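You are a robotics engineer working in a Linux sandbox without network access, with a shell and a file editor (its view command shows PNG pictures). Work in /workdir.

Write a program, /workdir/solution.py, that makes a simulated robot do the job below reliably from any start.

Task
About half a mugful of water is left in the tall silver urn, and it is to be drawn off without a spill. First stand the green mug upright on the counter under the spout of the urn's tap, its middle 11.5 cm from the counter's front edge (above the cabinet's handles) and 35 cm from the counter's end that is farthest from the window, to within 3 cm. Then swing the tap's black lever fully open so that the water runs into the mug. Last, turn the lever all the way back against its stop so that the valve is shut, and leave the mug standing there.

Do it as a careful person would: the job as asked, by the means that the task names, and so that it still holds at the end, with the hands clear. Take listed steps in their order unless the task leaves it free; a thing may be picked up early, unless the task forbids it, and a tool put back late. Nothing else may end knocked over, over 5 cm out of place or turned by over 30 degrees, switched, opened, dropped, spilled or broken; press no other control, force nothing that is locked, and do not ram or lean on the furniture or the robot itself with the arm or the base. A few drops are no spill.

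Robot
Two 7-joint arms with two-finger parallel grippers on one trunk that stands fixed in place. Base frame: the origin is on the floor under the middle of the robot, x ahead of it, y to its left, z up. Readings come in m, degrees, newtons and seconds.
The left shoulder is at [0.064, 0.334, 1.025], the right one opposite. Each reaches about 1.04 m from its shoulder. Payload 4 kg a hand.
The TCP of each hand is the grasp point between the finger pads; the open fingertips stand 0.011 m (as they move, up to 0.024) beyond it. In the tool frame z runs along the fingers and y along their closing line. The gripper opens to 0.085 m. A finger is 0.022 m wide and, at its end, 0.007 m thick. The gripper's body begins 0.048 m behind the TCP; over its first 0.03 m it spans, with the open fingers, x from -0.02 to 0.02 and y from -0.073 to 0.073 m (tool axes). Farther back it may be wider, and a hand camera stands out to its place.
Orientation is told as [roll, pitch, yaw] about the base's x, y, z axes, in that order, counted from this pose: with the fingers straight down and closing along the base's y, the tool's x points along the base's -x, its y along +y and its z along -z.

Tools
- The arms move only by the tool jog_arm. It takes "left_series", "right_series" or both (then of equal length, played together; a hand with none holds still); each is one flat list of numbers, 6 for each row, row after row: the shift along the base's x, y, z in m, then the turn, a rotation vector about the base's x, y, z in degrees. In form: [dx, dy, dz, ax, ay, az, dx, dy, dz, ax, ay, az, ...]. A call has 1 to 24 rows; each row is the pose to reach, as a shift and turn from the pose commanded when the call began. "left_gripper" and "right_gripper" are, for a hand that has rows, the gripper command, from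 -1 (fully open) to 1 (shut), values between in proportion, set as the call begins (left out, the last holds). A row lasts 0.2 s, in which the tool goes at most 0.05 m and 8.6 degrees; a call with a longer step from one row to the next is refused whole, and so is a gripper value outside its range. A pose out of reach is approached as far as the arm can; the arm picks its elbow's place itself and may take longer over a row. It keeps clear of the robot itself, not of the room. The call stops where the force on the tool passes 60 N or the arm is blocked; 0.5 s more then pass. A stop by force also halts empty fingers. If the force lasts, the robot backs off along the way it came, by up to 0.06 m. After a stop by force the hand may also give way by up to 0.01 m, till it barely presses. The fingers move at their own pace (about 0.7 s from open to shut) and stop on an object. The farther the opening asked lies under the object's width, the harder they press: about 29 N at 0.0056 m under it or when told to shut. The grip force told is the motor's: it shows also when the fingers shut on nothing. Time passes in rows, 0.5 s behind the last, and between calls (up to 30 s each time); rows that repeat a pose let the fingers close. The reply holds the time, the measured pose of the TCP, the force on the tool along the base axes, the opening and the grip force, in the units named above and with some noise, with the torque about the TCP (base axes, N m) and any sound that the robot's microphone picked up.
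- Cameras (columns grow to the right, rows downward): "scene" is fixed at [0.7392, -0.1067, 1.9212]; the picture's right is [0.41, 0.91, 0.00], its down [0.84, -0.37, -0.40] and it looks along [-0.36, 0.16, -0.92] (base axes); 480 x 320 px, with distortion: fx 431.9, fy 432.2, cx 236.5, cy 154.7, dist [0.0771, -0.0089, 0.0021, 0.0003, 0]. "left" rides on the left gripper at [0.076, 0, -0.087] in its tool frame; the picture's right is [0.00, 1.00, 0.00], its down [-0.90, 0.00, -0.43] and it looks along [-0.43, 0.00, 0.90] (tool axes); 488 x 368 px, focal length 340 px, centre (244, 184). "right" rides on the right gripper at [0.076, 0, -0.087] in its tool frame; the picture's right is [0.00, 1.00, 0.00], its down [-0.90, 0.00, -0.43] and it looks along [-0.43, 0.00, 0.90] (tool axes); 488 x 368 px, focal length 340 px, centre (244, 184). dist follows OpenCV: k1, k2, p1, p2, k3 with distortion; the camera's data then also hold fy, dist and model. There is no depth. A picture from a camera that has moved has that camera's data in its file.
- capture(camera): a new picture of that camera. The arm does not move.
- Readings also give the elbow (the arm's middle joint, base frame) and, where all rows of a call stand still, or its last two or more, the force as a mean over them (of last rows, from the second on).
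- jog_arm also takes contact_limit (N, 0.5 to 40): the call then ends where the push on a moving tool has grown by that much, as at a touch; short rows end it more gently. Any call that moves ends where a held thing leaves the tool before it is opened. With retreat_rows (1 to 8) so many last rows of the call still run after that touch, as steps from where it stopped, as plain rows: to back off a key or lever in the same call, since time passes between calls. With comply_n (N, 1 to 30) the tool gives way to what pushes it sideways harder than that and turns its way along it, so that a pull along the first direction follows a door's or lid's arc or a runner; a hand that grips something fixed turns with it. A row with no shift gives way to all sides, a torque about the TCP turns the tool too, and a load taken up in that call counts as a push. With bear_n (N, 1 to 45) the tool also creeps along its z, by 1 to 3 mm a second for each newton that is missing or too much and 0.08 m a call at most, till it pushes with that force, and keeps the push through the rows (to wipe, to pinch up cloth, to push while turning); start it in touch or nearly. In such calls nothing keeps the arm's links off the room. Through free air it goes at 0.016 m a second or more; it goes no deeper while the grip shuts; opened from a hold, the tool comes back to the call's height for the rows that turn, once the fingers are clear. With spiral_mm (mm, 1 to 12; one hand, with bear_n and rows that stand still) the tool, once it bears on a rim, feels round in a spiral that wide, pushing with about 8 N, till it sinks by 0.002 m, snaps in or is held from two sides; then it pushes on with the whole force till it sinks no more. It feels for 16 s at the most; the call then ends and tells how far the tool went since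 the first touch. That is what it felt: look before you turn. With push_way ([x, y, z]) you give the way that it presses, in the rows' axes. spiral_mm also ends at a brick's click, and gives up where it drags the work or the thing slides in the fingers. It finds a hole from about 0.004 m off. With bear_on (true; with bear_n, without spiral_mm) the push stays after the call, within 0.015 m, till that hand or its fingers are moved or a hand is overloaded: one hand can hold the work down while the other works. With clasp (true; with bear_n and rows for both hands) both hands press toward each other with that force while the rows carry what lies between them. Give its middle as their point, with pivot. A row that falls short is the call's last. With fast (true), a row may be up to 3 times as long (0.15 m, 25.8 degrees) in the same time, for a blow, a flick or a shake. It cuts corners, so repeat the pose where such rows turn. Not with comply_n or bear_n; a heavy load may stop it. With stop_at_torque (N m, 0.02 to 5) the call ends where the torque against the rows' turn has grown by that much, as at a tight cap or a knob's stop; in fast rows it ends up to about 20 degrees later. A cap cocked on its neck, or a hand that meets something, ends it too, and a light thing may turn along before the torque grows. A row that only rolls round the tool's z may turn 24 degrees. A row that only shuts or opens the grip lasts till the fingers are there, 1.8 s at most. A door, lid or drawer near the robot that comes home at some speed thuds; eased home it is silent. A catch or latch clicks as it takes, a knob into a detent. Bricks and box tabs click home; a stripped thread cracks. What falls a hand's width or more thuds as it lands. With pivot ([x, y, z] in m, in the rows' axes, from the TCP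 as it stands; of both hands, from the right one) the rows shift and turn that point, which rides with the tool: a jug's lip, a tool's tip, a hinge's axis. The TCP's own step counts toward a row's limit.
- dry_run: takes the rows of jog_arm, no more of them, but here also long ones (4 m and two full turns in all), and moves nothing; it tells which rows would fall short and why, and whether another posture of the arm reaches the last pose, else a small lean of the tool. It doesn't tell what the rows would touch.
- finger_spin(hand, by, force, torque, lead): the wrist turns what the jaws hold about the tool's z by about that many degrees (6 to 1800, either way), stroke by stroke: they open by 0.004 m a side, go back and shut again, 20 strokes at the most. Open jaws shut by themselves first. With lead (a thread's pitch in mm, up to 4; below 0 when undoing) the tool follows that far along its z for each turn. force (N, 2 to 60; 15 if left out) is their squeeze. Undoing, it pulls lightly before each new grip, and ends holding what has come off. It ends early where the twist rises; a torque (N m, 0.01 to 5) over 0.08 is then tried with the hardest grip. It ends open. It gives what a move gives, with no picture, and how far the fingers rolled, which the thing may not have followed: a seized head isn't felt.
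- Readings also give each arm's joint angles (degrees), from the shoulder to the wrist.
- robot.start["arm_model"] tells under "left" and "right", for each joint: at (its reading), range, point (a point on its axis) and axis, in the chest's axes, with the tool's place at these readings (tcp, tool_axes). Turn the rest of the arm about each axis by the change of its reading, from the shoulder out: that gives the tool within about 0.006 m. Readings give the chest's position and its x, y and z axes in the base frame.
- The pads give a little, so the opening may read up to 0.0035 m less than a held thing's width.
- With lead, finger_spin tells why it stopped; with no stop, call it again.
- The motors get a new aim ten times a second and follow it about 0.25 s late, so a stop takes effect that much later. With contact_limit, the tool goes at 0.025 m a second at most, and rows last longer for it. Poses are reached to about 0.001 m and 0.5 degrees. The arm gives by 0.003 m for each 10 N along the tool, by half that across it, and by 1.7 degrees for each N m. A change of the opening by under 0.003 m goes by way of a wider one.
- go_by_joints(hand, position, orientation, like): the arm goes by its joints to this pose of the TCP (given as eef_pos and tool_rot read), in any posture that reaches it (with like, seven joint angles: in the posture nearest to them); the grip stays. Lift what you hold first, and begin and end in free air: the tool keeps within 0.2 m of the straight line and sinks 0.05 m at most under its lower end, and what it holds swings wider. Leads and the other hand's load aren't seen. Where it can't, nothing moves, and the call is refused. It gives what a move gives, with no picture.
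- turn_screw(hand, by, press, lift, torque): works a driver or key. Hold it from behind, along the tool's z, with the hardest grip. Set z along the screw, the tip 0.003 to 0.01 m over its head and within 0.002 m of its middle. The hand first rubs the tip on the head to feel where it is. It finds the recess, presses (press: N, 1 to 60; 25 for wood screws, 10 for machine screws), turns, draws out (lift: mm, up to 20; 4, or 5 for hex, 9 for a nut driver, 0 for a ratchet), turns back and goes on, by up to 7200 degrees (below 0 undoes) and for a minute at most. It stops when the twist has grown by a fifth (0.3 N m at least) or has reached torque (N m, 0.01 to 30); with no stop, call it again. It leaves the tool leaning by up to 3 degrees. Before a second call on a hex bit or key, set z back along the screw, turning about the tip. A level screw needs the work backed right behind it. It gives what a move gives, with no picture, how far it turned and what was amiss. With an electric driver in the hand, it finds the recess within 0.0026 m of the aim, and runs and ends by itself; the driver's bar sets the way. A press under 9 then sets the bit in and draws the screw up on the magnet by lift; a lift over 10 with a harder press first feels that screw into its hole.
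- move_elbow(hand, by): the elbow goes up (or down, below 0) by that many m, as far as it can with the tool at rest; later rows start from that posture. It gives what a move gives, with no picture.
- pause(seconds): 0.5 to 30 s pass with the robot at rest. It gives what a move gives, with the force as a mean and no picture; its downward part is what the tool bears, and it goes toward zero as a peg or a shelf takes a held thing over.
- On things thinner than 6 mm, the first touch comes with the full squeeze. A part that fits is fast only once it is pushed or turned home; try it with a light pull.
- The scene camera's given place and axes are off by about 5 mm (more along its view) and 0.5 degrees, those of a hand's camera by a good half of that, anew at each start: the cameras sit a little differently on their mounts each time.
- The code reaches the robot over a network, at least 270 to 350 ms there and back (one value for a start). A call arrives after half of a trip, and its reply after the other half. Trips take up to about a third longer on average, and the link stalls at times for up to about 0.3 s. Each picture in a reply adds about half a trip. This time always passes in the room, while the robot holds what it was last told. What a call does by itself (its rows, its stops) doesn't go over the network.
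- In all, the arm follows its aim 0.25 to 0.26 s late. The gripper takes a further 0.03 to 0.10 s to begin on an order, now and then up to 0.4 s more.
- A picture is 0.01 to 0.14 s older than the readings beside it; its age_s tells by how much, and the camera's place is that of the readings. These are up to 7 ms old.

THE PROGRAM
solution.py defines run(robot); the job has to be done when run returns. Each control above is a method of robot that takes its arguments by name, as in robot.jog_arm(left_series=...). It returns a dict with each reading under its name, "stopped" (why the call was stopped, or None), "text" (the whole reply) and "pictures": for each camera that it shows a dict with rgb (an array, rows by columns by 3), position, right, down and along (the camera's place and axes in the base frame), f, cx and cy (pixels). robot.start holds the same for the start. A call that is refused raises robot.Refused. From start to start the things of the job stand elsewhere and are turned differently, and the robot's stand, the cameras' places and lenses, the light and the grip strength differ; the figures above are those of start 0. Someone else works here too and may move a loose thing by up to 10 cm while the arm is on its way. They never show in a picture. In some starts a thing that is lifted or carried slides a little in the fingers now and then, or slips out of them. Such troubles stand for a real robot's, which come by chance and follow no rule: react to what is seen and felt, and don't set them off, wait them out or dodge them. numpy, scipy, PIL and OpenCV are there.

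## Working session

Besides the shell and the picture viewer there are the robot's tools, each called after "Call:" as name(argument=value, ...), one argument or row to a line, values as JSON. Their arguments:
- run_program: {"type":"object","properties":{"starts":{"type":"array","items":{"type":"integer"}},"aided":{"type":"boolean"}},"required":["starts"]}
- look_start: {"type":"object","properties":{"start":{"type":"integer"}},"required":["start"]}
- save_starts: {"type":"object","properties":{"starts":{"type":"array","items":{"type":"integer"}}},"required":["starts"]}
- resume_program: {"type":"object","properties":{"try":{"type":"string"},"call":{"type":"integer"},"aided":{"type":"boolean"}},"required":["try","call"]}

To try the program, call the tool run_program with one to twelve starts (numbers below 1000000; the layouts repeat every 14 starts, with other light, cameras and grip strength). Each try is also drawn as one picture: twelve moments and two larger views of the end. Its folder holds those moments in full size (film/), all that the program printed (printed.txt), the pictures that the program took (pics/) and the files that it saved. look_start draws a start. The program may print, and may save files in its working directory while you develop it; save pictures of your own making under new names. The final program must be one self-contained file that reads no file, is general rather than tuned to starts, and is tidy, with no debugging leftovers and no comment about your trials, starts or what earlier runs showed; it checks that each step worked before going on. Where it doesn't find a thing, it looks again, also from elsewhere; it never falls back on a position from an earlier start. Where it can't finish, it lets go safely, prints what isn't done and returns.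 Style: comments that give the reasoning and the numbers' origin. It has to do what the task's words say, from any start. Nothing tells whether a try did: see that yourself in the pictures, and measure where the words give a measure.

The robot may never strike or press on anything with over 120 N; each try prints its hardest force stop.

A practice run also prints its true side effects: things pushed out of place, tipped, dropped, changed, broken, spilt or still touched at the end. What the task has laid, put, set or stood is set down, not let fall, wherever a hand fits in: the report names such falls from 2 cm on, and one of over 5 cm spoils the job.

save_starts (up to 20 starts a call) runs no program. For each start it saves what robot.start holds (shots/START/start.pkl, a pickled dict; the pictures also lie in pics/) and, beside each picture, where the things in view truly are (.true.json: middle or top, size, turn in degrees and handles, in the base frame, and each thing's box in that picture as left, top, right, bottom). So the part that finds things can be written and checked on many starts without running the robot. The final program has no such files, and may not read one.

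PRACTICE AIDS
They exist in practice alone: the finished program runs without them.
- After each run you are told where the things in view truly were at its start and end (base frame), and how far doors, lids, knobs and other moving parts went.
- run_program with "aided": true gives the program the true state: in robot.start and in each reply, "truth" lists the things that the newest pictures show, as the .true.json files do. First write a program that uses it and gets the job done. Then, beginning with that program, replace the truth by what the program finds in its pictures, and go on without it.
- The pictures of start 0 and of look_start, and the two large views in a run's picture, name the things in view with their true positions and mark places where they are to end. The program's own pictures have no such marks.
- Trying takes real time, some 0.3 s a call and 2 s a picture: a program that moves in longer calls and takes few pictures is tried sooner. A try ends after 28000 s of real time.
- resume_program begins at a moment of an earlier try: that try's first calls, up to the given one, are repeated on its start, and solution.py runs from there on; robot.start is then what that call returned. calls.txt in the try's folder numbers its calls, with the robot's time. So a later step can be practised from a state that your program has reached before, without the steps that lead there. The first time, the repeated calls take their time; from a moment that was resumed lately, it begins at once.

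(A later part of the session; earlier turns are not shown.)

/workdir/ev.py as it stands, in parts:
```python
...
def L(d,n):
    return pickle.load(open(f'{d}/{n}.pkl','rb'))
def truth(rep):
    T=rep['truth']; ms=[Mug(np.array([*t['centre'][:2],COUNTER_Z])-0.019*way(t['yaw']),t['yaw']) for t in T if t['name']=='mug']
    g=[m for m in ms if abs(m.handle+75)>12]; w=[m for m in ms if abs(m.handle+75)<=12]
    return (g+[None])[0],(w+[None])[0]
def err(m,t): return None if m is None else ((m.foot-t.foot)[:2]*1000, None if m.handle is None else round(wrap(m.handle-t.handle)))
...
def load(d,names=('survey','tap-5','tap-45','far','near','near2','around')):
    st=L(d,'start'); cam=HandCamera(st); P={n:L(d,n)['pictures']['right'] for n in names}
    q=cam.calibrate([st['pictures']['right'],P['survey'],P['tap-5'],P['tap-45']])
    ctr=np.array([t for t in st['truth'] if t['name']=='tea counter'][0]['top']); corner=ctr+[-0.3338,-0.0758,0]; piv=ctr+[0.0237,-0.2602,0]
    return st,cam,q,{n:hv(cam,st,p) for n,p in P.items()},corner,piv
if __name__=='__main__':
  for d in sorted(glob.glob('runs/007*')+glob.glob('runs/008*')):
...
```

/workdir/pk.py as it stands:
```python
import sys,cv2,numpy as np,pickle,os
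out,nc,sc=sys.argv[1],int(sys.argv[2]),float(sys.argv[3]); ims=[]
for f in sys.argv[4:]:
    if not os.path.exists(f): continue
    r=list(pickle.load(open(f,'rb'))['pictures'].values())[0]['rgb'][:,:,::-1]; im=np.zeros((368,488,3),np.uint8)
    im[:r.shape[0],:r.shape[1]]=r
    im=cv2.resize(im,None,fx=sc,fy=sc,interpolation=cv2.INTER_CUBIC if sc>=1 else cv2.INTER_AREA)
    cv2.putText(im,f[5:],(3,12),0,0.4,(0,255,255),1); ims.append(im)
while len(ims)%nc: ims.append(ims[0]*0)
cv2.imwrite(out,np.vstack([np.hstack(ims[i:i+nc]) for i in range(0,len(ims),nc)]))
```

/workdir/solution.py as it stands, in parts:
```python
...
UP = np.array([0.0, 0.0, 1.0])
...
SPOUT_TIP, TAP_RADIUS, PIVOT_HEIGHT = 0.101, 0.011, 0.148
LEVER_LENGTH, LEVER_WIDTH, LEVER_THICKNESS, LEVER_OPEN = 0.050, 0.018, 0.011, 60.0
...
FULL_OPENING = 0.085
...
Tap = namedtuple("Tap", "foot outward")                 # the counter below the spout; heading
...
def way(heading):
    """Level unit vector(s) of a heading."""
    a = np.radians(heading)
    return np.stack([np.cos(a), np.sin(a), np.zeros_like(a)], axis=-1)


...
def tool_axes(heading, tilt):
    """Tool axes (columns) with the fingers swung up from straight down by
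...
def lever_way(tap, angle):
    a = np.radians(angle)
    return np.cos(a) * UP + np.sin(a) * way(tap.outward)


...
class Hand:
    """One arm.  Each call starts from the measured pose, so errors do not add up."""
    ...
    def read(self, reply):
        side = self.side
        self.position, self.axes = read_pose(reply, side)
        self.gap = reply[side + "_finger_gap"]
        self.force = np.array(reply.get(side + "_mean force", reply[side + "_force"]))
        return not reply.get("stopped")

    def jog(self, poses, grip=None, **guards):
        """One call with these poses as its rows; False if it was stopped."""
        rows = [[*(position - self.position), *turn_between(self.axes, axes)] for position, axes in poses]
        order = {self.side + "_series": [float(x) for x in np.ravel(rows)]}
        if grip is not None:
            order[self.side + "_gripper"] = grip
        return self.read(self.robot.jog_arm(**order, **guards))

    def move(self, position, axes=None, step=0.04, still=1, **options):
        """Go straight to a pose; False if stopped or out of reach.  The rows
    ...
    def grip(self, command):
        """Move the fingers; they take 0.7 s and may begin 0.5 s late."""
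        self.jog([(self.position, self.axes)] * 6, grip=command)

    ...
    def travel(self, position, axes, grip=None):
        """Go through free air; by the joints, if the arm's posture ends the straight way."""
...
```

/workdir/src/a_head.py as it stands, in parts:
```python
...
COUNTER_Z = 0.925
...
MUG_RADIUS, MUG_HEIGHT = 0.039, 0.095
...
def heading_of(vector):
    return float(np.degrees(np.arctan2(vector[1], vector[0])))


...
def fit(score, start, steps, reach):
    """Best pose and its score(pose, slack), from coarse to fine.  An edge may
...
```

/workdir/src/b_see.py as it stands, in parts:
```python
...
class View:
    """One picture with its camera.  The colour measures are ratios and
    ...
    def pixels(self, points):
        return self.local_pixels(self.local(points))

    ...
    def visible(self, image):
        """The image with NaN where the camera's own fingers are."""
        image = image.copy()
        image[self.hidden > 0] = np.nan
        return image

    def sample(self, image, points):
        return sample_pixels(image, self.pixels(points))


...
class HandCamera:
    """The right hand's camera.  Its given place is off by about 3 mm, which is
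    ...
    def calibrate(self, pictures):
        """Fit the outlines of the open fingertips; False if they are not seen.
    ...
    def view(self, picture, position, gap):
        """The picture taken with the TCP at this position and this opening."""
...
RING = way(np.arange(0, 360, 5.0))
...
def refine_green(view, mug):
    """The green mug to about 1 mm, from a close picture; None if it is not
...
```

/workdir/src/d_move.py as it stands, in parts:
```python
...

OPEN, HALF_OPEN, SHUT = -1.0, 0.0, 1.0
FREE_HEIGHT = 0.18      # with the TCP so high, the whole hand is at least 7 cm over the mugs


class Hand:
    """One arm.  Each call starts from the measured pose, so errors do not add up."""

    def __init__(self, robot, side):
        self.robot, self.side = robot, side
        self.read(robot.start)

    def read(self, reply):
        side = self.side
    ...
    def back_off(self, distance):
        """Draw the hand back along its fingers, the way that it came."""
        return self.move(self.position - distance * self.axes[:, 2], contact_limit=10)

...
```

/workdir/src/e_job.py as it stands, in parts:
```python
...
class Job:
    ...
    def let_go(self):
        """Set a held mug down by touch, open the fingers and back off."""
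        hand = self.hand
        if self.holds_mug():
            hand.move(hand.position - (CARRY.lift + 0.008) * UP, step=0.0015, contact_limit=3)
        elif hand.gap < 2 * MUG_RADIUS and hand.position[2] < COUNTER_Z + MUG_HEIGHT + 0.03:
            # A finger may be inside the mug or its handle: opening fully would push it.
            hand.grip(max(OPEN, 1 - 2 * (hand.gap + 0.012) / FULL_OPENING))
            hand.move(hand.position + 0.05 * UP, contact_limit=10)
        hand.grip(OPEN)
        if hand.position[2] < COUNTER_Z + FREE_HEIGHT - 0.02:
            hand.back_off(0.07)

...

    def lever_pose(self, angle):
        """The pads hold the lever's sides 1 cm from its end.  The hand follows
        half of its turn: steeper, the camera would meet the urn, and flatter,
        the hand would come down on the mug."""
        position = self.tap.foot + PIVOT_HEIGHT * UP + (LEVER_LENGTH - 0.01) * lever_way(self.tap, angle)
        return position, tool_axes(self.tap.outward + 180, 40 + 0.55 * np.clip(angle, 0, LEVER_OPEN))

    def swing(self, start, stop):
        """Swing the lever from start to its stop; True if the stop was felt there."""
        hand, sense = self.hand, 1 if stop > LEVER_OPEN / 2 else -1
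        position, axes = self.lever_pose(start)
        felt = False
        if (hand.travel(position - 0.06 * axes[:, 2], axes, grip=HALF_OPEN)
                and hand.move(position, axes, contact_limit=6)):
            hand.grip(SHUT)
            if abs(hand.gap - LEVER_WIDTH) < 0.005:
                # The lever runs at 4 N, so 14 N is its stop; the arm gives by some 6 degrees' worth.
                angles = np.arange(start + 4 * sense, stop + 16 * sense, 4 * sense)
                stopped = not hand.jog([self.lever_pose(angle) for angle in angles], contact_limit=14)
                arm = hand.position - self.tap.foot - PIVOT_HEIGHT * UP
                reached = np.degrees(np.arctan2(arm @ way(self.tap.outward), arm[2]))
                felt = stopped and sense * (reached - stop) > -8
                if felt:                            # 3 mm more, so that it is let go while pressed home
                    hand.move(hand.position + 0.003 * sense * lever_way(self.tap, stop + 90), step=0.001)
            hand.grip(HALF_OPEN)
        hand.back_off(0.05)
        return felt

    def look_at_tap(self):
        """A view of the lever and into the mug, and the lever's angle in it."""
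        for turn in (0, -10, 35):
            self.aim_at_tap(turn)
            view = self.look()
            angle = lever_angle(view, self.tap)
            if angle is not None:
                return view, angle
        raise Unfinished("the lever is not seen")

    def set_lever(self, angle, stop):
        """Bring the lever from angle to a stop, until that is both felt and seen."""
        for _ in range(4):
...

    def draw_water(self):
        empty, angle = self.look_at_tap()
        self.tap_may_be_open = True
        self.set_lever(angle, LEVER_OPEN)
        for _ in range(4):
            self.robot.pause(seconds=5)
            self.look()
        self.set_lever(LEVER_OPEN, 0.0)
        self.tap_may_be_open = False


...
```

Call:
resume_program(
  try="009_start9",
  call=50,
  aided=true,
)

```text
start 9: the program ran to its end; ended at 220 s after 67 calls; force stops 0; side effects: none; picture: runs/010_start9/film.png
truly, at the start (base frame, m): mug middle [0.571, 0.159, 0.972], turned -115.0 degrees; tea counter top [0.566, 0.071, 0.925], turned -135.0 degrees; urn tap lever middle [0.589, -0.19, 1.098], turned to 0.0 degrees (shut 0.0, open 60.0); mug middle [0.457, -0.047, 0.972], turned -75.0 degrees; urn heat dial middle [0.655, -0.155, 0.976], turned to 180.0 degrees (shut 180.0, open 0.0)
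truly, at the end (base frame, m): mug middle [0.56, -0.17, 0.972], turned 161.0 degrees; tea counter top [0.566, 0.071, 0.925], turned -135.0 degrees; urn tap lever middle [0.573, -0.181, 1.09], turned to 46.1 degrees (shut 0.0, open 60.0); urn heat dial middle [0.656, -0.154, 0.976], turned to 180.0 degrees (shut 180.0, open 0.0); urn middle [0.716, -0.248, 1.2], turned -115.0 degrees; mug middle [0.457, -0.047, 0.972], turned -75.0 degrees; urn cord middle [0.847, 0.053, 0.945]; urn lid middle [0.739, -0.258, 1.492], turned -115.0 degrees
truly, parts that move: urn tap lever turns from 0 (shut) to 60 (open) degrees: 0 at the start, 0 to 60 on the way, 46.1 at the end; urn heat dial turns from 180 (shut) to 0 (open) degrees: 180 at the start, 180 to 180 on the way, 180 at the end; wooden cabinet drawer slides from 0 (shut) to 475 (open) mm: 0 at the start, 0 to 0 on the way, 0 at the end
grip 0 at -1.9 err [-1.4  0.  -0.4] F [0.6 0.2 2.4] g 0.0175 6.3 
True 12 at 11.0 err [-0.7  0.9 -0.3] F [-1.8  2.7  3.4] g 0.0175 7.2 
True 24 at 24.8 err [ 0.6  0.2 -0.4] F [-1.8  1.9  2.5] g 0.0175 6.6 
False 36 at 32.9 err [-2.2 -0.2 -2. ] F [-0.4  0.5  0.1] g 0.0159 0.2 
False 48 at 34.5 err [-9.6  0.3 -0.5] F [-1.7  0.6 -0.1] g 0.0159 0.3 
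*False 56 at 34.5 err [-15.2  -1.5  -0.7] F [-2.3  0.5  0.1] g 0.0159 0.0 [60.0]
*False 60 at 34.5 err [-17.8  -2.7  -0.9] F [-1.9  0.2  0.6] g 0.0157 0.1 [60.0]
*False 64 at 34.5 err [-20.4  -3.9  -0.9] F [-2.2 -0.  -0.1] g 0.0162 0.0 [60.0]
*False 68 at 34.6 err [-22.8  -5.4  -0.7] F [-2.3 -0.2  0. ] g 0.0162 0.0 [60.0]
*back False 0 at -0.1 err [-0.   0.7 -0.1] F [-1.6  1.3 -1.5] g 0.0176 5.9 [5.4]
*free 0 at -0.0 err [-0.   0.8 -0.2] F [0.  0.  0.1] g 0.0424 0.0 [5.6]
grip 0 at 1.4 err [1.  0.9 0. ] F [-0.5  0.3 -3.2] g 0.0177 42.4 
True 12 at 8.4 err [-2.6  1.5  0. ] F [-4.   1.8 -4.2] g 0.0177 42.8 
True 24 at 26.2 err [1.5 1.1 0.1] F [-3.3  1.9 -4.3] g 0.0177 42.9 
True 36 at 32.6 err [-2.3 -0.8  1.8] F [-5.5  1.2 -1.7] g 0.0002 32.8 
False 48 at 33.2 err [-10.1  -1.9   2.1] F [-0.3 -0.1  0.1] g 0.0002 33.9 
*False 56 at 34.0 err [-15.2  -2.3  -0.7] F [-1.3 -0.1  0.5] g 0.0002 32.9 [60.0]
*False 60 at 35.0 err [-17.6  -2.4   0.3] F [-0.5  0.   0.3] g 0.0002 33.9 [60.0]
*False 64 at 35.3 err [-20.1  -3.4   0.4] F [-0.3  0.  -0. ] g 0.0002 33.9 [60.0]
*False 68 at 35.4 err [-22.6  -4.7   0.6] F [-0.6 -0.3 -0.5] g 0.0002 33.6 [60.0]
*back False 0 at 35.3 err [23.4 -6.9 -1.9] F [ 1.2  0.1 -2.9] g 0.0185 43.1 [46.0]
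*free 0 at 33.7 err [22.9 -5.7 -0.3] F [-0.3 -0.1  0. ] g 0.0421 0.1 [46.1]
```

```bash
cd /workdir; cat > exp.py <<'E'

import pickle
def run(robot):
    np.set_printoptions(precision=1,suppress=True)
    tap=Tap(np.array([0.589,-0.190,0.925]),155.3)
    r=robot.pause(seconds=0.5)
    class R: pass
    rr=R(); rr.start=r; rr.jog_arm=robot.jog_arm
    h=Hand(rr,'right'); piv=tap.foot+PIVOT_HEIGHT*UP
    A=tool_axes(tap.outward+180,57); P=lambda a:piv+0.04*lever_way(tap,a)
    def show(tag,a):
        rep=robot.pause(seconds=0.5); h.read(rep); B=np.array([lever_way(tap,a+90),lever_way(tap,a),way(tap.outward+90)])
        arm=h.position-piv; c=robot.capture(camera='right'); pickle.dump(dict(c),open('a%02d.pkl'%a,'wb'))
        lv=[t['now'] for t in c['truth'] if t['name']=='urn tap lever']
        print(tag,a,'at %.1f'%np.degrees(np.arctan2(arm@way(tap.outward),arm[2])),'err',B@(h.position-P(a))*1000,'F',B@h.force,'g',h.gap,rep['right_gripper_force'],lv)
    h.travel(P(0)-0.06*A[:,2],A,grip=0); h.move(P(0),A,contact_limit=6)
    h.grip(0.62); show('grip',0)
    for a in range(4,45,4):
        ok=h.jog([(P(a-2),A),(P(a),A)],contact_limit=14); show(str(ok),a)
    h.grip(0)
E
cat src/*.py exp.py > solution.py
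```

```text
(no output)
```

Call:
resume_program(
  try="009_start9",
  call=50,
  aided=true,
)

```text
start 9: the program ran to its end; ended at 162 s after 40 calls; force stops 0; side effects: none; picture: runs/011_start9/film.png
truly, at the start (base frame, m): mug middle [0.571, 0.159, 0.972], turned -115.0 degrees; tea counter top [0.566, 0.071, 0.925], turned -135.0 degrees; urn tap lever middle [0.589, -0.19, 1.098], turned to 0.0 degrees (shut 0.0, open 60.0); mug middle [0.457, -0.047, 0.972], turned -75.0 degrees; urn heat dial middle [0.655, -0.155, 0.976], turned to 180.0 degrees (shut 180.0, open 0.0)
truly, at the end (base frame, m): mug middle [0.56, -0.17, 0.972], turned 161.0 degrees; tea counter top [0.566, 0.071, 0.925], turned -135.0 degrees; urn tap lever middle [0.569, -0.181, 1.085], turned to 60.0 degrees (shut 0.0, open 60.0); urn heat dial middle [0.655, -0.154, 0.976], turned to 180.0 degrees (shut 180.0, open 0.0); urn middle [0.716, -0.248, 1.2], turned -115.0 degrees; mug middle [0.457, -0.047, 0.972], turned -75.0 degrees; urn cord middle [0.847, 0.054, 0.945]; urn lid middle [0.74, -0.259, 1.492], turned -115.0 degrees
truly, parts that move: urn tap lever turns from 0 (shut) to 60 (open) degrees: 0 at the start, 0 to 60 on the way, 60 at the end; urn heat dial turns from 180 (shut) to 0 (open) degrees: 180 at the start, 180 to 180 on the way, 180 at the end
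grip 0 at -1.2 err [-0.9  0.  -0.3] F [0.4 0.  2.6] g 0.0176 6.2 [-0.0]
True 4 at 3.8 err [-0.1  0.5 -0.1] F [-2.   2.1  3.2] g 0.0176 5.9 [7.9]
True 8 at 7.2 err [-0.6  0.7 -0.5] F [-2.2  3.1  3.4] g 0.0176 6.9 [13.4]
True 12 at 13.0 err [ 0.7  0.9 -0.4] F [-1.7  2.5  2.8] g 0.0176 6.2 [23.1]
True 16 at 16.3 err [ 0.2  0.8 -0.6] F [-1.6  3.6  1.9] g 0.0176 7.1 [29.1]
True 20 at 18.8 err [-0.9  0.7 -0.5] F [-1.8  5.5  2.6] g 0.0176 6.3 [33.0]
True 24 at 26.1 err [ 1.5 -0.1 -0.4] F [-1.1  5.3  1.3] g 0.0176 6.2 [45.5]
True 28 at 29.4 err [ 1.  -0.4 -0.6] F [-1.7  3.1  1.2] g 0.0176 6.3 [52.4]
False 32 at 32.3 err [ 0.2 -0.8 -1.5] F [-0.4  0.3  0.1] g 0.0159 0.0 [60.0]
True 36 at 33.4 err [-1.8 -0.3  0. ] F [-3.3  1.  -0.5] g 0.0159 0.2 [60.0]
True 40 at 33.7 err [-4.4 -0.1  0.4] F [-10.3  -0.7  -0.7] g 0.0159 0.9 [60.0]
True 44 at 35.9 err [-5.9  1.2  1.1] F [-19.9  -2.1  -1.9] g 0.0159 0.6 [60.0]
```

```bash
cd /workdir; python pk.py v/w.png 4 1 runs/011_start9/a*.pkl
```

```text
(no output)
```

View /workdir/v/w.png

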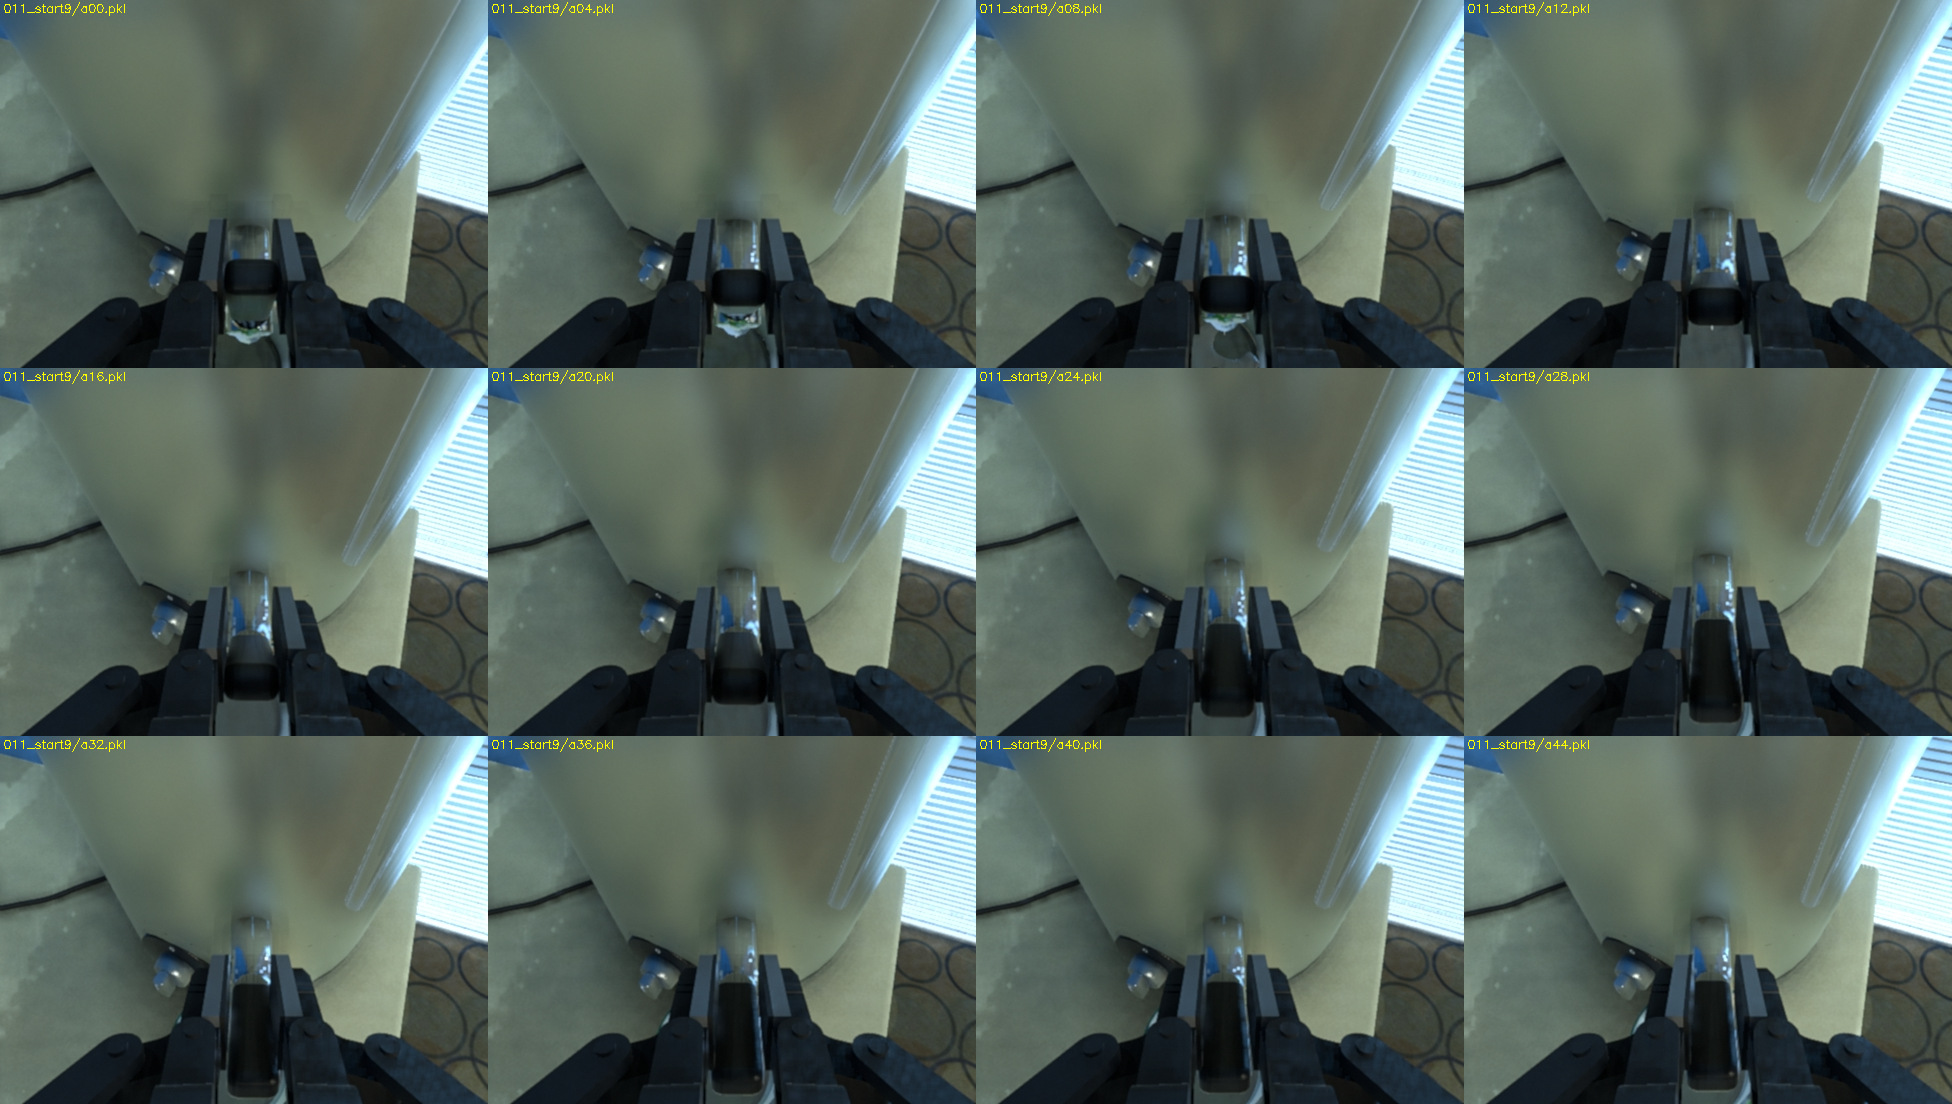

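```bash
cd /workdir; cat > exp.py <<'E'

import pickle
def run(robot):
    np.set_printoptions(precision=1,suppress=True)
    tap=Tap(np.array([0.589,-0.190,0.925]),155.3)
    r=robot.pause(seconds=0.5)
    class R: pass
    rr=R(); rr.start=r; rr.jog_arm=robot.jog_arm
    h=Hand(rr,'right'); piv=tap.foot+PIVOT_HEIGHT*UP
    A=tool_axes(tap.outward+180,57); C=A@np.array([-0.006,0,0.018]); P=lambda a:piv+0.038*lever_way(tap,a)-C
    def show(tag,a,see=True):
        rep=robot.pause(seconds=0.5); h.read(rep); B=np.array([lever_way(tap,a+90),lever_way(tap,a),way(tap.outward+90)])
        arm=h.position+C-piv; c=robot.capture(camera='right')
        lv=[t['now'] for t in c['truth'] if t['name']=='urn tap lever']
        print(tag,a,'at %.1f'%np.degrees(np.arctan2(arm@way(tap.outward),arm[2])),'F',B@h.force,'g',h.gap,rep['right_gripper_force'],lv)
    h.travel(P(0)-0.06*A[:,2],A,grip=0); h.move(P(0),A,contact_limit=6)
    h.grip(0.67); show('grip',0)
    for a in range(12,73,12):
        ok=h.jog([(P(a-12+3*k),A) for k in range(1,5)],contact_limit=10); show(str(ok),a)
        if not ok: break
    for g,dz in ((0.67,0),(1,0),(0.67,0.003),(0.67,-0.003)):
      for a0,a1 in ((60,-21),(0,81)):
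        h.grip(0); h.move(P(a0)+dz*UP,A); h.grip(g)
        ok=h.jog([(P(a)+dz*UP,A) for a in np.linspace(a0,a1,25)[1:]],contact_limit=10); show('%s %s %s'%(g,dz,ok),60-a0)
    h.grip(0)
E
cat src/*.py exp.py > solution.py
```

```text
(no output)
```

Call:
resume_program(
  try="009_start9",
  call=50,
  aided=true,
)

```text
start 9: the program ran to its end; ended at 254 s after 73 calls; force stops 0; side effects: none; picture: runs/012_start9/film.png
truly, at the start (base frame, m): mug middle [0.571, 0.159, 0.972], turned -115.0 degrees; tea counter top [0.566, 0.071, 0.925], turned -135.0 degrees; urn tap lever middle [0.589, -0.19, 1.098], turned to 0.0 degrees (shut 0.0, open 60.0); mug middle [0.457, -0.047, 0.972], turned -75.0 degrees; urn heat dial middle [0.655, -0.155, 0.976], turned to 180.0 degrees (shut 180.0, open 0.0)
truly, at the end (base frame, m): mug middle [0.56, -0.17, 0.972], turned 161.0 degrees; tea counter top [0.566, 0.071, 0.925], turned -135.0 degrees; urn tap lever middle [0.569, -0.181, 1.086], turned to 59.6 degrees (shut 0.0, open 60.0); urn heat dial middle [0.655, -0.155, 0.976], turned to 180.0 degrees (shut 180.0, open 0.0); urn middle [0.716, -0.249, 1.2], turned -115.0 degrees; mug middle [0.457, -0.047, 0.972], turned -75.0 degrees; urn cord middle [0.847, 0.053, 0.945]; urn lid middle [0.739, -0.26, 1.492], turned -115.0 degrees
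truly, parts that move: urn tap lever turns from 0 (shut) to 60 (open) degrees: 0 at the start, 0 to 60 on the way, 59.6 at the end; urn heat dial turns from 180 (shut) to 0 (open) degrees: 180 at the start, 180 to 180 on the way, 180 at the end
grip 0 at -1.7 F [0.  0.2 2.9] g 0.0178 21.2 [0.0]
True 12 at 11.2 F [-2.5  1.6  4.3] g 0.0178 20.8 [13.2]
True 24 at 24.6 F [-3.2  2.5  3.1] g 0.0178 21.0 [27.4]
True 36 at 36.3 F [-2.8  3.1  4.6] g 0.0178 24.9 [40.6]
True 48 at 49.4 F [-3.3  2.5  1.9] g 0.0178 25.2 [54.7]
True 60 at 54.4 F [-8.7  5.5  2.3] g 0.0178 24.8 [60.0]
False 72 at 56.6 F [0.1 0.4 0.3] g 0.0178 24.8 [59.9]
0.67 0 False 0 at 2.2 F [ 1.9 -7.2 -0.1] g 0.0179 24.6 [0.2]
0.67 0 False 60 at 55.1 F [-0.7  3.3 -2.4] g 0.018 24.5 [59.7]
1 0 False 0 at 1.2 F [ 0.3 -0.4 -0.4] g 0.018 42.5 [0.0]
1 0 False 60 at 54.4 F [-1.6 -1.9 -0.1] g 0.0182 42.8 [59.6]
0.67 0.003 False 0 at 13.5 F [-2.6 -1.2 -1.2] g 0.0183 24.7 [13.3]
0.67 0.003 False 60 at 43.8 F [-0.5 -0.1 -0. ] g 0.0149 0.0 [60.0]
0.67 -0.003 False 0 at 4.9 F [ 2.9 -5.8  0.3] g 0.0181 24.9 [0.0]
0.67 -0.003 False 60 at 54.7 F [-1.  -0.2 -0.2] g 0.0181 24.5 [59.5]
```

```bash
cd /workdir; python - <<'E'
s=open('src/e_job.py').read()
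i=s.index("    def lever_pose"); j=s.index("    def look_at_tap")
s=s[:i]+'''    def swing(self, start, stop):
        """Swing the lever from start to its stop; True if the stop was felt.
        Only the pads' lower corners pinch it, 16 mm from its end, and lightly
        (3 mm under its width), so that it can turn between them while the hand
        keeps its tilt.  At 67 degrees, neither end of the swing turns it out."""
        hand, tap, sense = self.hand, self.tap, 1 if stop > LEVER_OPEN / 2 else -1
        axes, radius = tool_axes(tap.outward + 180, 67), LEVER_LENGTH - 0.016
        centre = tap.foot + PIVOT_HEIGHT * UP - axes @ [-0.008, 0.0, 0.019]     # of the TCP's arc

        def at(angle):
            return centre + radius * lever_way(tap, angle)

        felt = False
        if (hand.travel(at(start) - 0.05 * axes[:, 2], axes, grip=opening(0.04))
                and hand.move(at(start), axes, contact_limit=6)):
            hand.grip(opening(LEVER_WIDTH - 0.003))
            if abs(hand.gap - LEVER_WIDTH) < 0.0025:
                angles = np.arange(start, stop - 5 * sense, 3 * sense)
                if len(angles):
                    hand.jog([(at(angle), axes) for angle in angles], contact_limit=12)
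                # It runs at 3 N.  Go on in short steps until it holds twice that, and let go so.
                for _ in range(10):
                    arm = hand.position - centre
                    onward = sense * lever_way(tap, np.degrees(np.arctan2(arm @ way(tap.outward), arm[2])) + 90)
                    hand.move(hand.position + 0.0015 * onward, still=3)
                    felt = -hand.force @ onward > 7
                    if felt:
                        break
            hand.grip(opening(0.04))
        hand.back_off(0.05)
        return felt

'''+s[j:]
s=s.replace("hand.grip(max(OPEN, 1 - 2 * (hand.gap + 0.012) / FULL_OPENING))","hand.grip(opening(hand.gap + 0.012))")
open('src/e_job.py','w').write(s)
s=open('src/d_move.py').read()
s=s.replace("OPEN, HALF_OPEN, SHUT = -1.0, 0.0, 1.0\n","OPEN, SHUT = -1.0, 1.0\n").replace('''class Hand:''','''def opening(gap):
    """The gripper's command for this gap."""
    return max(OPEN, 1 - 2 * gap / FULL_OPENING)


class Hand:''')
open('src/d_move.py','w').write(s)
E
cat > exp.py <<'E'

def run(robot):
    np.set_printoptions(precision=1,suppress=True)
    r=robot.pause(seconds=0.5)
    class R:
        start=r
        def jog_arm(s,**k):
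            rep=robot.jog_arm(**k); s.log.append((rep['right_mean force'] if 'right_mean force' in rep else rep['right_force'],bool(rep['stopped']),rep['right_gripper_force'])); return rep
    rr=R(); rr.log=[]
    job=Job.__new__(Job); job.robot=robot; job.hand=Hand(rr,'right')
    o=way(155.); s=way(65.)
    for e in (0*UP,0.003*UP,-0.003*UP,0.003*o,-0.003*o,0.003*s):
        job.tap=Tap(np.array([0.589,-0.190,0.925])+e,155.3)
        for a0,a1 in ((0,60),(60,0)):
            rr.log=[]; f=job.swing(a0,a1); c=robot.capture(camera='right')
            print(e*1000,a1,f,[t['now'] for t in c['truth'] if t['name']=='urn tap lever'],[str(round(np.linalg.norm(F)))+'!'*st for F,st,g in rr.log],max(g for F,st,g in rr.log))
E
cat src/*.py exp.py > solution.py
```

```text
(no output)
```

Call:
resume_program(
  try="009_start9",
  call=50,
  aided=true,
)

```text
start 9: the program ran to its end; ended at 447 s after 151 calls; force stops 0; side effects: none; picture: runs/013_start9/film.png
truly, at the start (base frame, m): mug middle [0.571, 0.159, 0.972], turned -115.0 degrees; tea counter top [0.566, 0.071, 0.925], turned -135.0 degrees; urn tap lever middle [0.589, -0.19, 1.098], turned to 0.0 degrees (shut 0.0, open 60.0); mug middle [0.457, -0.047, 0.972], turned -75.0 degrees; urn heat dial middle [0.655, -0.155, 0.976], turned to 180.0 degrees (shut 180.0, open 0.0)
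truly, at the end (base frame, m): mug middle [0.56, -0.17, 0.972], turned 161.0 degrees; tea counter top [0.566, 0.071, 0.925], turned -135.0 degrees; urn tap lever middle [0.59, -0.187, 1.098], turned to 0.0 degrees (shut 0.0, open 60.0); urn heat dial middle [0.657, -0.153, 0.976], turned to 180.0 degrees (shut 180.0, open 0.0); mug middle [0.457, -0.047, 0.972], turned -75.0 degrees; urn middle [0.717, -0.248, 1.2], turned -116.0 degrees; urn lid middle [0.739, -0.258, 1.492], turned -115.0 degrees; urn cord middle [0.847, 0.053, 0.945]
truly, parts that move: urn tap lever turns from 0 (shut) to 60 (open) degrees: 0 at the start, 0 to 60 on the way, 0 at the end; urn heat dial turns from 180 (shut) to 0 (open) degrees: 180 at the start, 180 to 180 on the way, 180 at the end
[0. 0. 0.] 60 True [60.0] ['1', '1', '2', '7', '8', '6', '5', '8', '10', '0', '1'] 16.9
[0. 0. 0.] 0 True [0.0] ['1', '1', '0', '5', '5', '5', '5', '5', '5', '6', '8', '13', '0', '1'] 17.3
[0. 0. 3.] 60 True [60.0] ['0', '1', '1', '5', '4', '3', '3', '4', '4', '4', '4', '6', '7', '0', '1'] 17.6
[0. 0. 3.] 0 True [0.0] ['0', '1', '3', '11', '10', '10', '10', '10', '10', '10', '11', '1', '1'] 17.2
[-0. -0. -3.] 60 True [60.0] ['1', '1', '2', '6', '8', '0', '1'] 17.5
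[-0. -0. -3.] 0 True [0.0] ['1', '0', '2', '4', '4', '4', '5', '6', '11', '0', '1'] 17.6
[-2.7  1.3  0. ] 60 True [60.0] ['1', '1', '2', '6', '5', '4', '4', '6', '4', '5', '6', '9', '0', '1'] 17.7
[-2.7  1.3  0. ] 0 True [-0.0] ['2', '1', '2', '6', '6', '5', '5', '5', '8', '0', '1'] 17.6
[ 2.7 -1.3 -0. ] 60 True [60.0] ['1', '1', '0', '8', '7', '6', '8', '11', '0', '0'] 17.6
[ 2.7 -1.3 -0. ] 0 True [0.0] ['1', '1', '4', '9', '9', '9', '10', '11', '0', '1'] 17.3
[1.3 2.7 0. ] 60 True [60.0] ['1', '1', '0', '8', '9', '8', '10', '9', '9', '0', '1'] 17.6
[1.3 2.7 0. ] 0 True [0.0] ['0', '0', '3', '9', '9', '8', '7', '9', '10', '0', '0'] 17.3
```

```bash
cd /workdir; cat > t.py <<'E'
exec(open('ev.py').read().split("if __name__")[0])
rows=[]
for d in sorted(glob.glob('runs/009*')):
    ims=[]
    fs=[f for f in sorted(glob.glob(d+'/c*.pkl')) if 'draw_water' in pickle.load(open(f,'rb'))['who']]
    for f in fs:
        r=pickle.load(open(f,'rb')); pic=r['pictures']['right']; v=View(pic); G,_=truth(r); c=v.pixels(G.foot+0.09*UP).astype(int)
        im=cv2.resize(pic['rgb'][c[1]-70:c[1]+60,c[0]-55:c[0]+55],None,fx=1.6,fy=1.6,interpolation=cv2.INTER_CUBIC).copy()
        cv2.putText(im,'%.0f %s'%(r['clock'],[t['now'] for t in r['truth'] if 'lever' in t['name']]),(2,12),0,0.4,(255,255,0),1); ims.append(im)
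    rows.append(np.hstack((ims+[ims[0]*0]*11)[:11]))
cv2.imwrite('v/a.png',np.vstack(rows)[...,::-1])
E
python t.py
```

```text
(no output)
```

View /workdir/v/a.png

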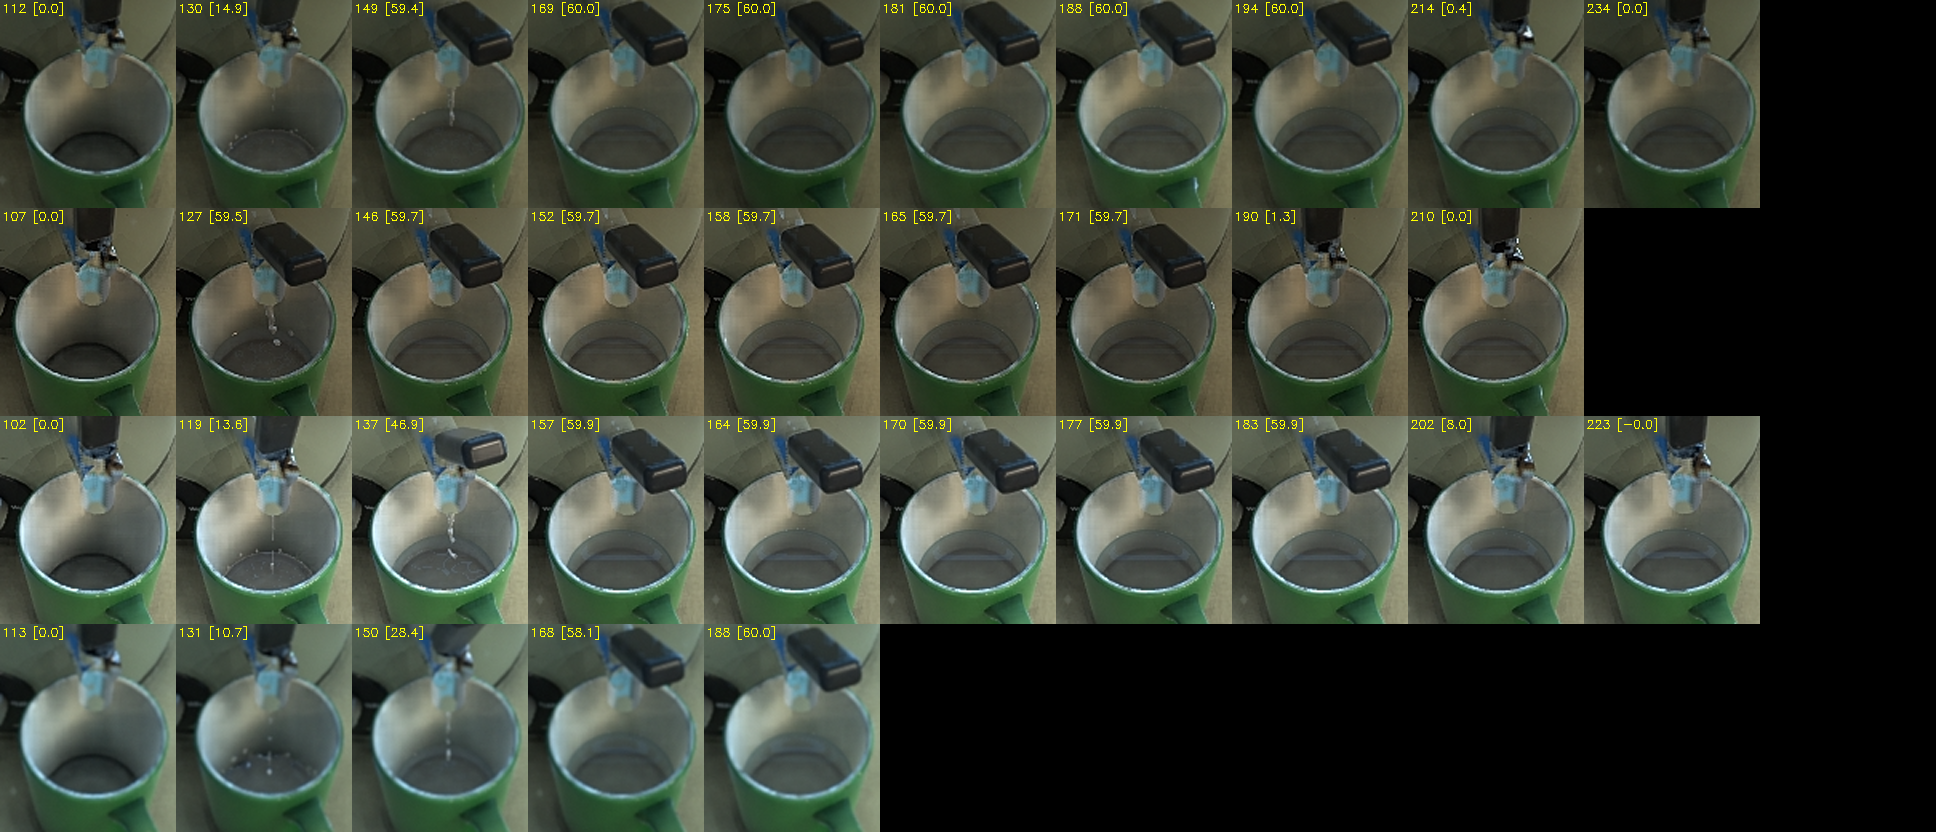

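```bash
cd /workdir; cat >> src/b_see.py <<'E'
def mug_inside(view, foot):
    """Brightness of the mug's far inner wall, from its bottom (first row) up to
    6 cm, against that of the rows above any half filling."""
    around = heading_of(foot - view.eye) + np.linspace(-30, 30, 25)
    heights = np.arange(0.006, 0.062, 0.002)[:, None, None]
    wall = view.sample(view.light, foot + (MUG_RADIUS - 0.004) * way(around) + heights * UP)
    return wall - wall[-6:].mean()


E
cat > t.py <<'E'
exec(open('ev.py').read().split("if __name__")[0])
def runviews(d):
    st=L(d,'start'); cam=HandCamera(st); R=[pickle.load(open(f,'rb')) for f in sorted(glob.glob(d+'/c*.pkl'))]
    R=[r for r in R if 'right' in r['pictures']]
    cam.calibrate([st['pictures']['right']]+[r['pictures']['right'] for r in R[:3]])
    return [(r,cam.view(r['pictures']['right'],np.array(r['right_eef_pos']),r['right_finger_gap'])) for r in R]
np.set_printoptions(precision=2)
if __name__=='__main__':
 for d in sorted(glob.glob('runs/009*')):
    RV=[(r,v) for r,v in runviews(d) if 'draw_water' in r['who']]
    m=refine_green(RV[0][1],truth(RV[0][0])[0]); print(d,m and err(m,truth(RV[0][0])[0]))
    e=mug_inside(RV[0][1],m.foot); p=e
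    for r,v in RV[1:]:
        w=mug_inside(v,m.foot); print('  %.0f'%r['clock'],(w-e).mean(axis=1)[::2],'change %.3f %.3f'%(np.abs(w-p).max(),np.abs(w-p).mean()), refine_green(v,m) is not None); p=w
E
python t.py; cp t.py rv.py
```

```text
runs/009_start0 (array([-3.25,  2.25]), 0)
  130 [ 0.67  0.73  0.34  0.1   0.02 -0.   -0.01 -0.01 -0.01  0.    0.01  0.01 -0.01  0.  ] change 0.949 0.151 True
  149 [ 0.67  0.74  0.23  0.12  0.18  0.13  0.11  0.09 -0.   -0.03  0.01  0.01 -0.01  0.  ] change 0.626 0.086 True
  169 [ 0.69  0.77  0.28  0.14  0.16  0.12  0.07  0.05 -0.01 -0.05  0.03  0.02 -0.   -0.01] change 0.511 0.046 True
  175 [ 0.7   0.77  0.27  0.13  0.15  0.12  0.07  0.05 -0.01 -0.06  0.02  0.02 -0.   -0.01] change 0.082 0.009 True
  181 [ 0.71  0.77  0.29  0.14  0.16  0.13  0.08  0.05 -0.   -0.06  0.02  0.02 -0.   -0.01] change 0.031 0.008 True
  188 [ 0.71  0.78  0.3   0.15  0.17  0.13  0.08  0.06 -0.   -0.05  0.03  0.02 -0.   -0.01] change 0.063 0.007 True
  194 [ 0.7   0.77  0.28  0.15  0.16  0.12  0.08  0.05 -0.   -0.06  0.02  0.02 -0.   -0.01] change 0.057 0.009 True
  214 [ 0.69  0.76  0.26  0.13  0.16  0.12  0.07  0.04 -0.02 -0.06  0.02  0.02 -0.   -0.01] change 0.071 0.013 True
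  234 [ 0.68  0.75  0.27  0.12  0.13  0.11  0.06  0.04 -0.01 -0.07  0.01  0.02 -0.   -0.01] change 0.067 0.015 True
runs/009_start3 NoneTraceback (most recent call last):
  File "/workdir/t.py", line 12, in <module>
    e=mug_inside(RV[0][1],m.foot); p=e
                          ^^^^^^
AttributeError: 'NoneType' object has no attribute 'foot'
```

```bash
cd /workdir; cat > t.py <<'E'
exec(open('rv.py').read().split("if __name__")[0])
np.set_printoptions(precision=1)
def ref(view,foot0,dof):
    lip = view.visible(view.green - 0.5 * view.light)
    def score(foot, slack):
        if len(foot)==2: foot=np.append(foot,COUNTER_Z)
        edge = foot + MUG_HEIGHT * UP + (MUG_RADIUS - 0.0016) * RING
        step = view.sample(lip, edge + 0.0011 * RING) - view.sample(lip, edge - 0.0011 * slack * RING)
        return np.nansum(np.tanh(step / 0.4)) / max(np.isfinite(step).sum(), len(RING) / 3)
    return fit(score,foot0[:dof],[0.002]*dof,reach=4)
for d in sorted(glob.glob('runs/009*')):
    print(d); k=0
    for r,v in runviews(d):
        if 'sees_mug' in r['who'] or 'draw_w' in r['who'] and (k:=k+1)<3:
            G=truth(r)[0]
            if G is None: print('none'); continue
            f3,q3=ref(v,G.foot+0.002,3); f2,q2=ref(v,G.foot+0.002,2)
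            wrong=max(ref(v,G.foot+0.02*way(h),2)[1] for h in range(0,360,45))
            print('  %-22s d %.2f'%(r['who'][:22],np.linalg.norm(v.eye-G.foot-0.095*UP)),(f3-G.foot)*1000,'%.2f'%q3,(f2-G.foot[:2])*1000,'%.2f wrong %.2f'%(q2,wrong))
E
python t.py
```

```text
Traceback (most recent call last):
  File "/workdir/t.py", line 1, in <module>
    exec(open('rv.py').read().split("if __name__")[0])
    ~~~~^^^^^^^^^^^^^^^^^^^^^^^^^^^^^^^^^^^^^^^^^^^^^^
  File "<string>", line 1
    exec(open('ev.py').read().split("
                                    ^
SyntaxError: unterminated string literal (detected at line 1)
```

```bash
cd /workdir; python - <<'E'
s=open('rv.py').read(); s=s[:s.index("if __name__=='__main__':\n for")]; open('rv.py','w').write(s)
s=open('t.py').read().replace("""open('rv.py').read().split("if __name__")[0]""","open('rv.py').read()"); open('t.py','w').write(s)
E
python t.py
```

```text
runs/009_start0
  sees_mug/take_mug/stan d 0.21 [-0.8 -3.5  6.5] 0.67 [-0.3 -1.5] 0.71 wrong 0.06
  sees_mug/take_mug/stan d 0.15 [-1.  -1.8  4.5] 0.63 [-0.7 -1.3] 0.79 wrong 0.06
  sees_mug/take_mug/stan d 0.09 [-0.5 -1.3  0.5] 0.97 [-0.5 -1. ] 0.97 wrong 0.11
  sees_mug/stand_mug     d 0.16 [-1.5  0.   2.2] 0.87 [-1.  -0.3] 0.74 wrong 0.10
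  sees_mug/take_mug/stan d 0.25 [-4.3  0.   4.5] 0.81 [-1.3 -0.5] 0.60 wrong 0.13
  sees_mug/take_mug/stan d 0.16 [-1.8 -0.3  2. ] 0.84 [-0.8 -0.3] 0.71 wrong 0.09
  sees_mug/take_mug/stan d 0.10 [-1.2  0.   1. ] 0.87 [-0.5  0. ] 0.86 wrong 0.14
  sees_mug/stand_mug     d 0.16 [-2.5  0.3  2.5] 0.73 [-1.5  0. ] 0.56 wrong 0.15
  look_at_tap/draw_water d 0.28 [-3.3  2.3  5.5] 0.68 [-1.8  0.5] 0.53 wrong 0.31
  look_at_tap/set_lever/ d 0.28 [-4.3  1.8  6.5] 0.63 [-2.  -0.5] 0.49 wrong 0.21
runs/009_start3
  sees_mug/take_mug/stan d 0.21 [-0.8 -2.3  4.5] 0.86 [-0.8 -0.8] 0.77 wrong 0.07
  sees_mug/take_mug/stan d 0.16 [-0.7 -1.8  2. ] 0.93 [-0.8 -1.3] 0.80 wrong 0.05
  sees_mug/take_mug/stan d 0.10 [ 0.3 -1.   1.5] 0.98 [ 0.3 -0.5] 0.97 wrong 0.10
  sees_mug/stand_mug     d 0.16 [-1.8  0.3  2. ] 0.91 [-1.5  0.3] 0.76 wrong 0.08
  sees_mug/take_mug/stan d 0.25 [-5.8  1.5  6.5] 0.81 [-2.5  0.5] 0.47 wrong 0.22
  sees_mug/take_mug/stan d 0.17 [-3.   0.8  3. ] 0.89 [-1.2  0.5] 0.65 wrong 0.11
  sees_mug/take_mug/stan d 0.11 [-2.2  0.   1.8] 0.91 [-1.  -0.3] 0.89 wrong 0.11
  sees_mug/stand_mug     d 0.17 [-1.8  0.3  2.8] 0.78 [-0.5  0. ] 0.58 wrong 0.09
  look_at_tap/draw_water d 0.29 [-2.8  3.8  8.5] 0.67 [0.2 0.5] 0.50 wrong 0.10
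  look_at_tap/set_lever/ d 0.29 [-2.   3.   6.5] 0.65 [0.2 1. ] 0.52 wrong 0.16
runs/009_start6
  sees_mug/take_mug/stan d 0.21 [-0.2 -2.3  4.5] 0.85 [ 0.5 -1. ] 0.60 wrong 0.05
  sees_mug/take_mug/stan d 0.15 [ 0.  -1.5  2. ] 0.89 [ 0. -1.] 0.72 wrong 0.06
  sees_mug/take_mug/stan d 0.09 [ 0.2 -1.   1. ] 0.97 [ 0.2 -0.5] 0.97 wrong 0.13
  sees_mug/stand_mug     d 0.15 [-2.2  0.   2.2] 0.89 [-1.8 -0.3] 0.70 wrong 0.08
  sees_mug/take_mug/stan d 0.25 [-5.8  1.3  6.5] 0.81 [-2.5  0.5] 0.45 wrong 0.23
  sees_mug/take_mug/stan d 0.16 [-2.8  0.3  3. ] 0.85 [-1.3 -0.3] 0.60 wrong 0.08
  sees_mug/take_mug/stan d 0.10 [-2.   0.   1.5] 0.84 [-0.8 -0.3] 0.82 wrong 0.12
  sees_mug/stand_mug     d 0.16 [-3.   1.   4.5] 0.73 [-1.   0.5] 0.51 wrong 0.14
  look_at_tap/draw_water d 0.28 [-4.3  3.8  9.5] 0.66 [-1.5  0.8] 0.46 wrong 0.10
  look_at_tap/set_lever/ d 0.29 [-5.   5.5 10.5] 0.61 [-1.3  1.5] 0.47 wrong 0.40
runs/009_start9
  sees_mug/take_mug/stan d 0.21 [-1.2 -2.   5.5] 0.74 [-0.5 -0.8] 0.54 wrong 0.15
  sees_mug/take_mug/stan d 0.15 [-0.8 -1.5  2.5] 0.79 [-0.5 -1. ] 0.66 wrong 0.07
  sees_mug/take_mug/stan d 0.10 [-0.2 -0.5  0.2] 0.94 [-0.2 -0.5] 0.94 wrong 0.11
  sees_mug/stand_mug     d 0.16 [-0.8  0.   2.5] 0.80 [-0.5 -0.3] 0.63 wrong 0.08
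  sees_mug/take_mug/stan d 0.25 [-5.   1.8  8.5] 0.68 [-0.5  0.8] 0.42 wrong 0.24
  sees_mug/take_mug/stan d 0.17 [-3.   1.   6.5] 0.66 [-0.5  0.5] 0.48 wrong 0.14
  sees_mug/take_mug/stan d 0.11 [-3.8  1.   6.5] 0.66 [ 0.5 -0.5] 0.73 wrong 0.11
  sees_mug/stand_mug     d 0.17 [-3.5  1.3  6.5] 0.54 [-1.   0.5] 0.49 wrong 0.16
  look_at_tap/draw_water d 0.29 [-4.   4.3 10.5] 0.63 [-0.8  2. ] 0.41 wrong 0.28
  look_at_tap/set_lever/ d 0.29 [-4.3  4.8 11. ] 0.62 [-0.8  1.8] 0.41 wrong 0.30
```

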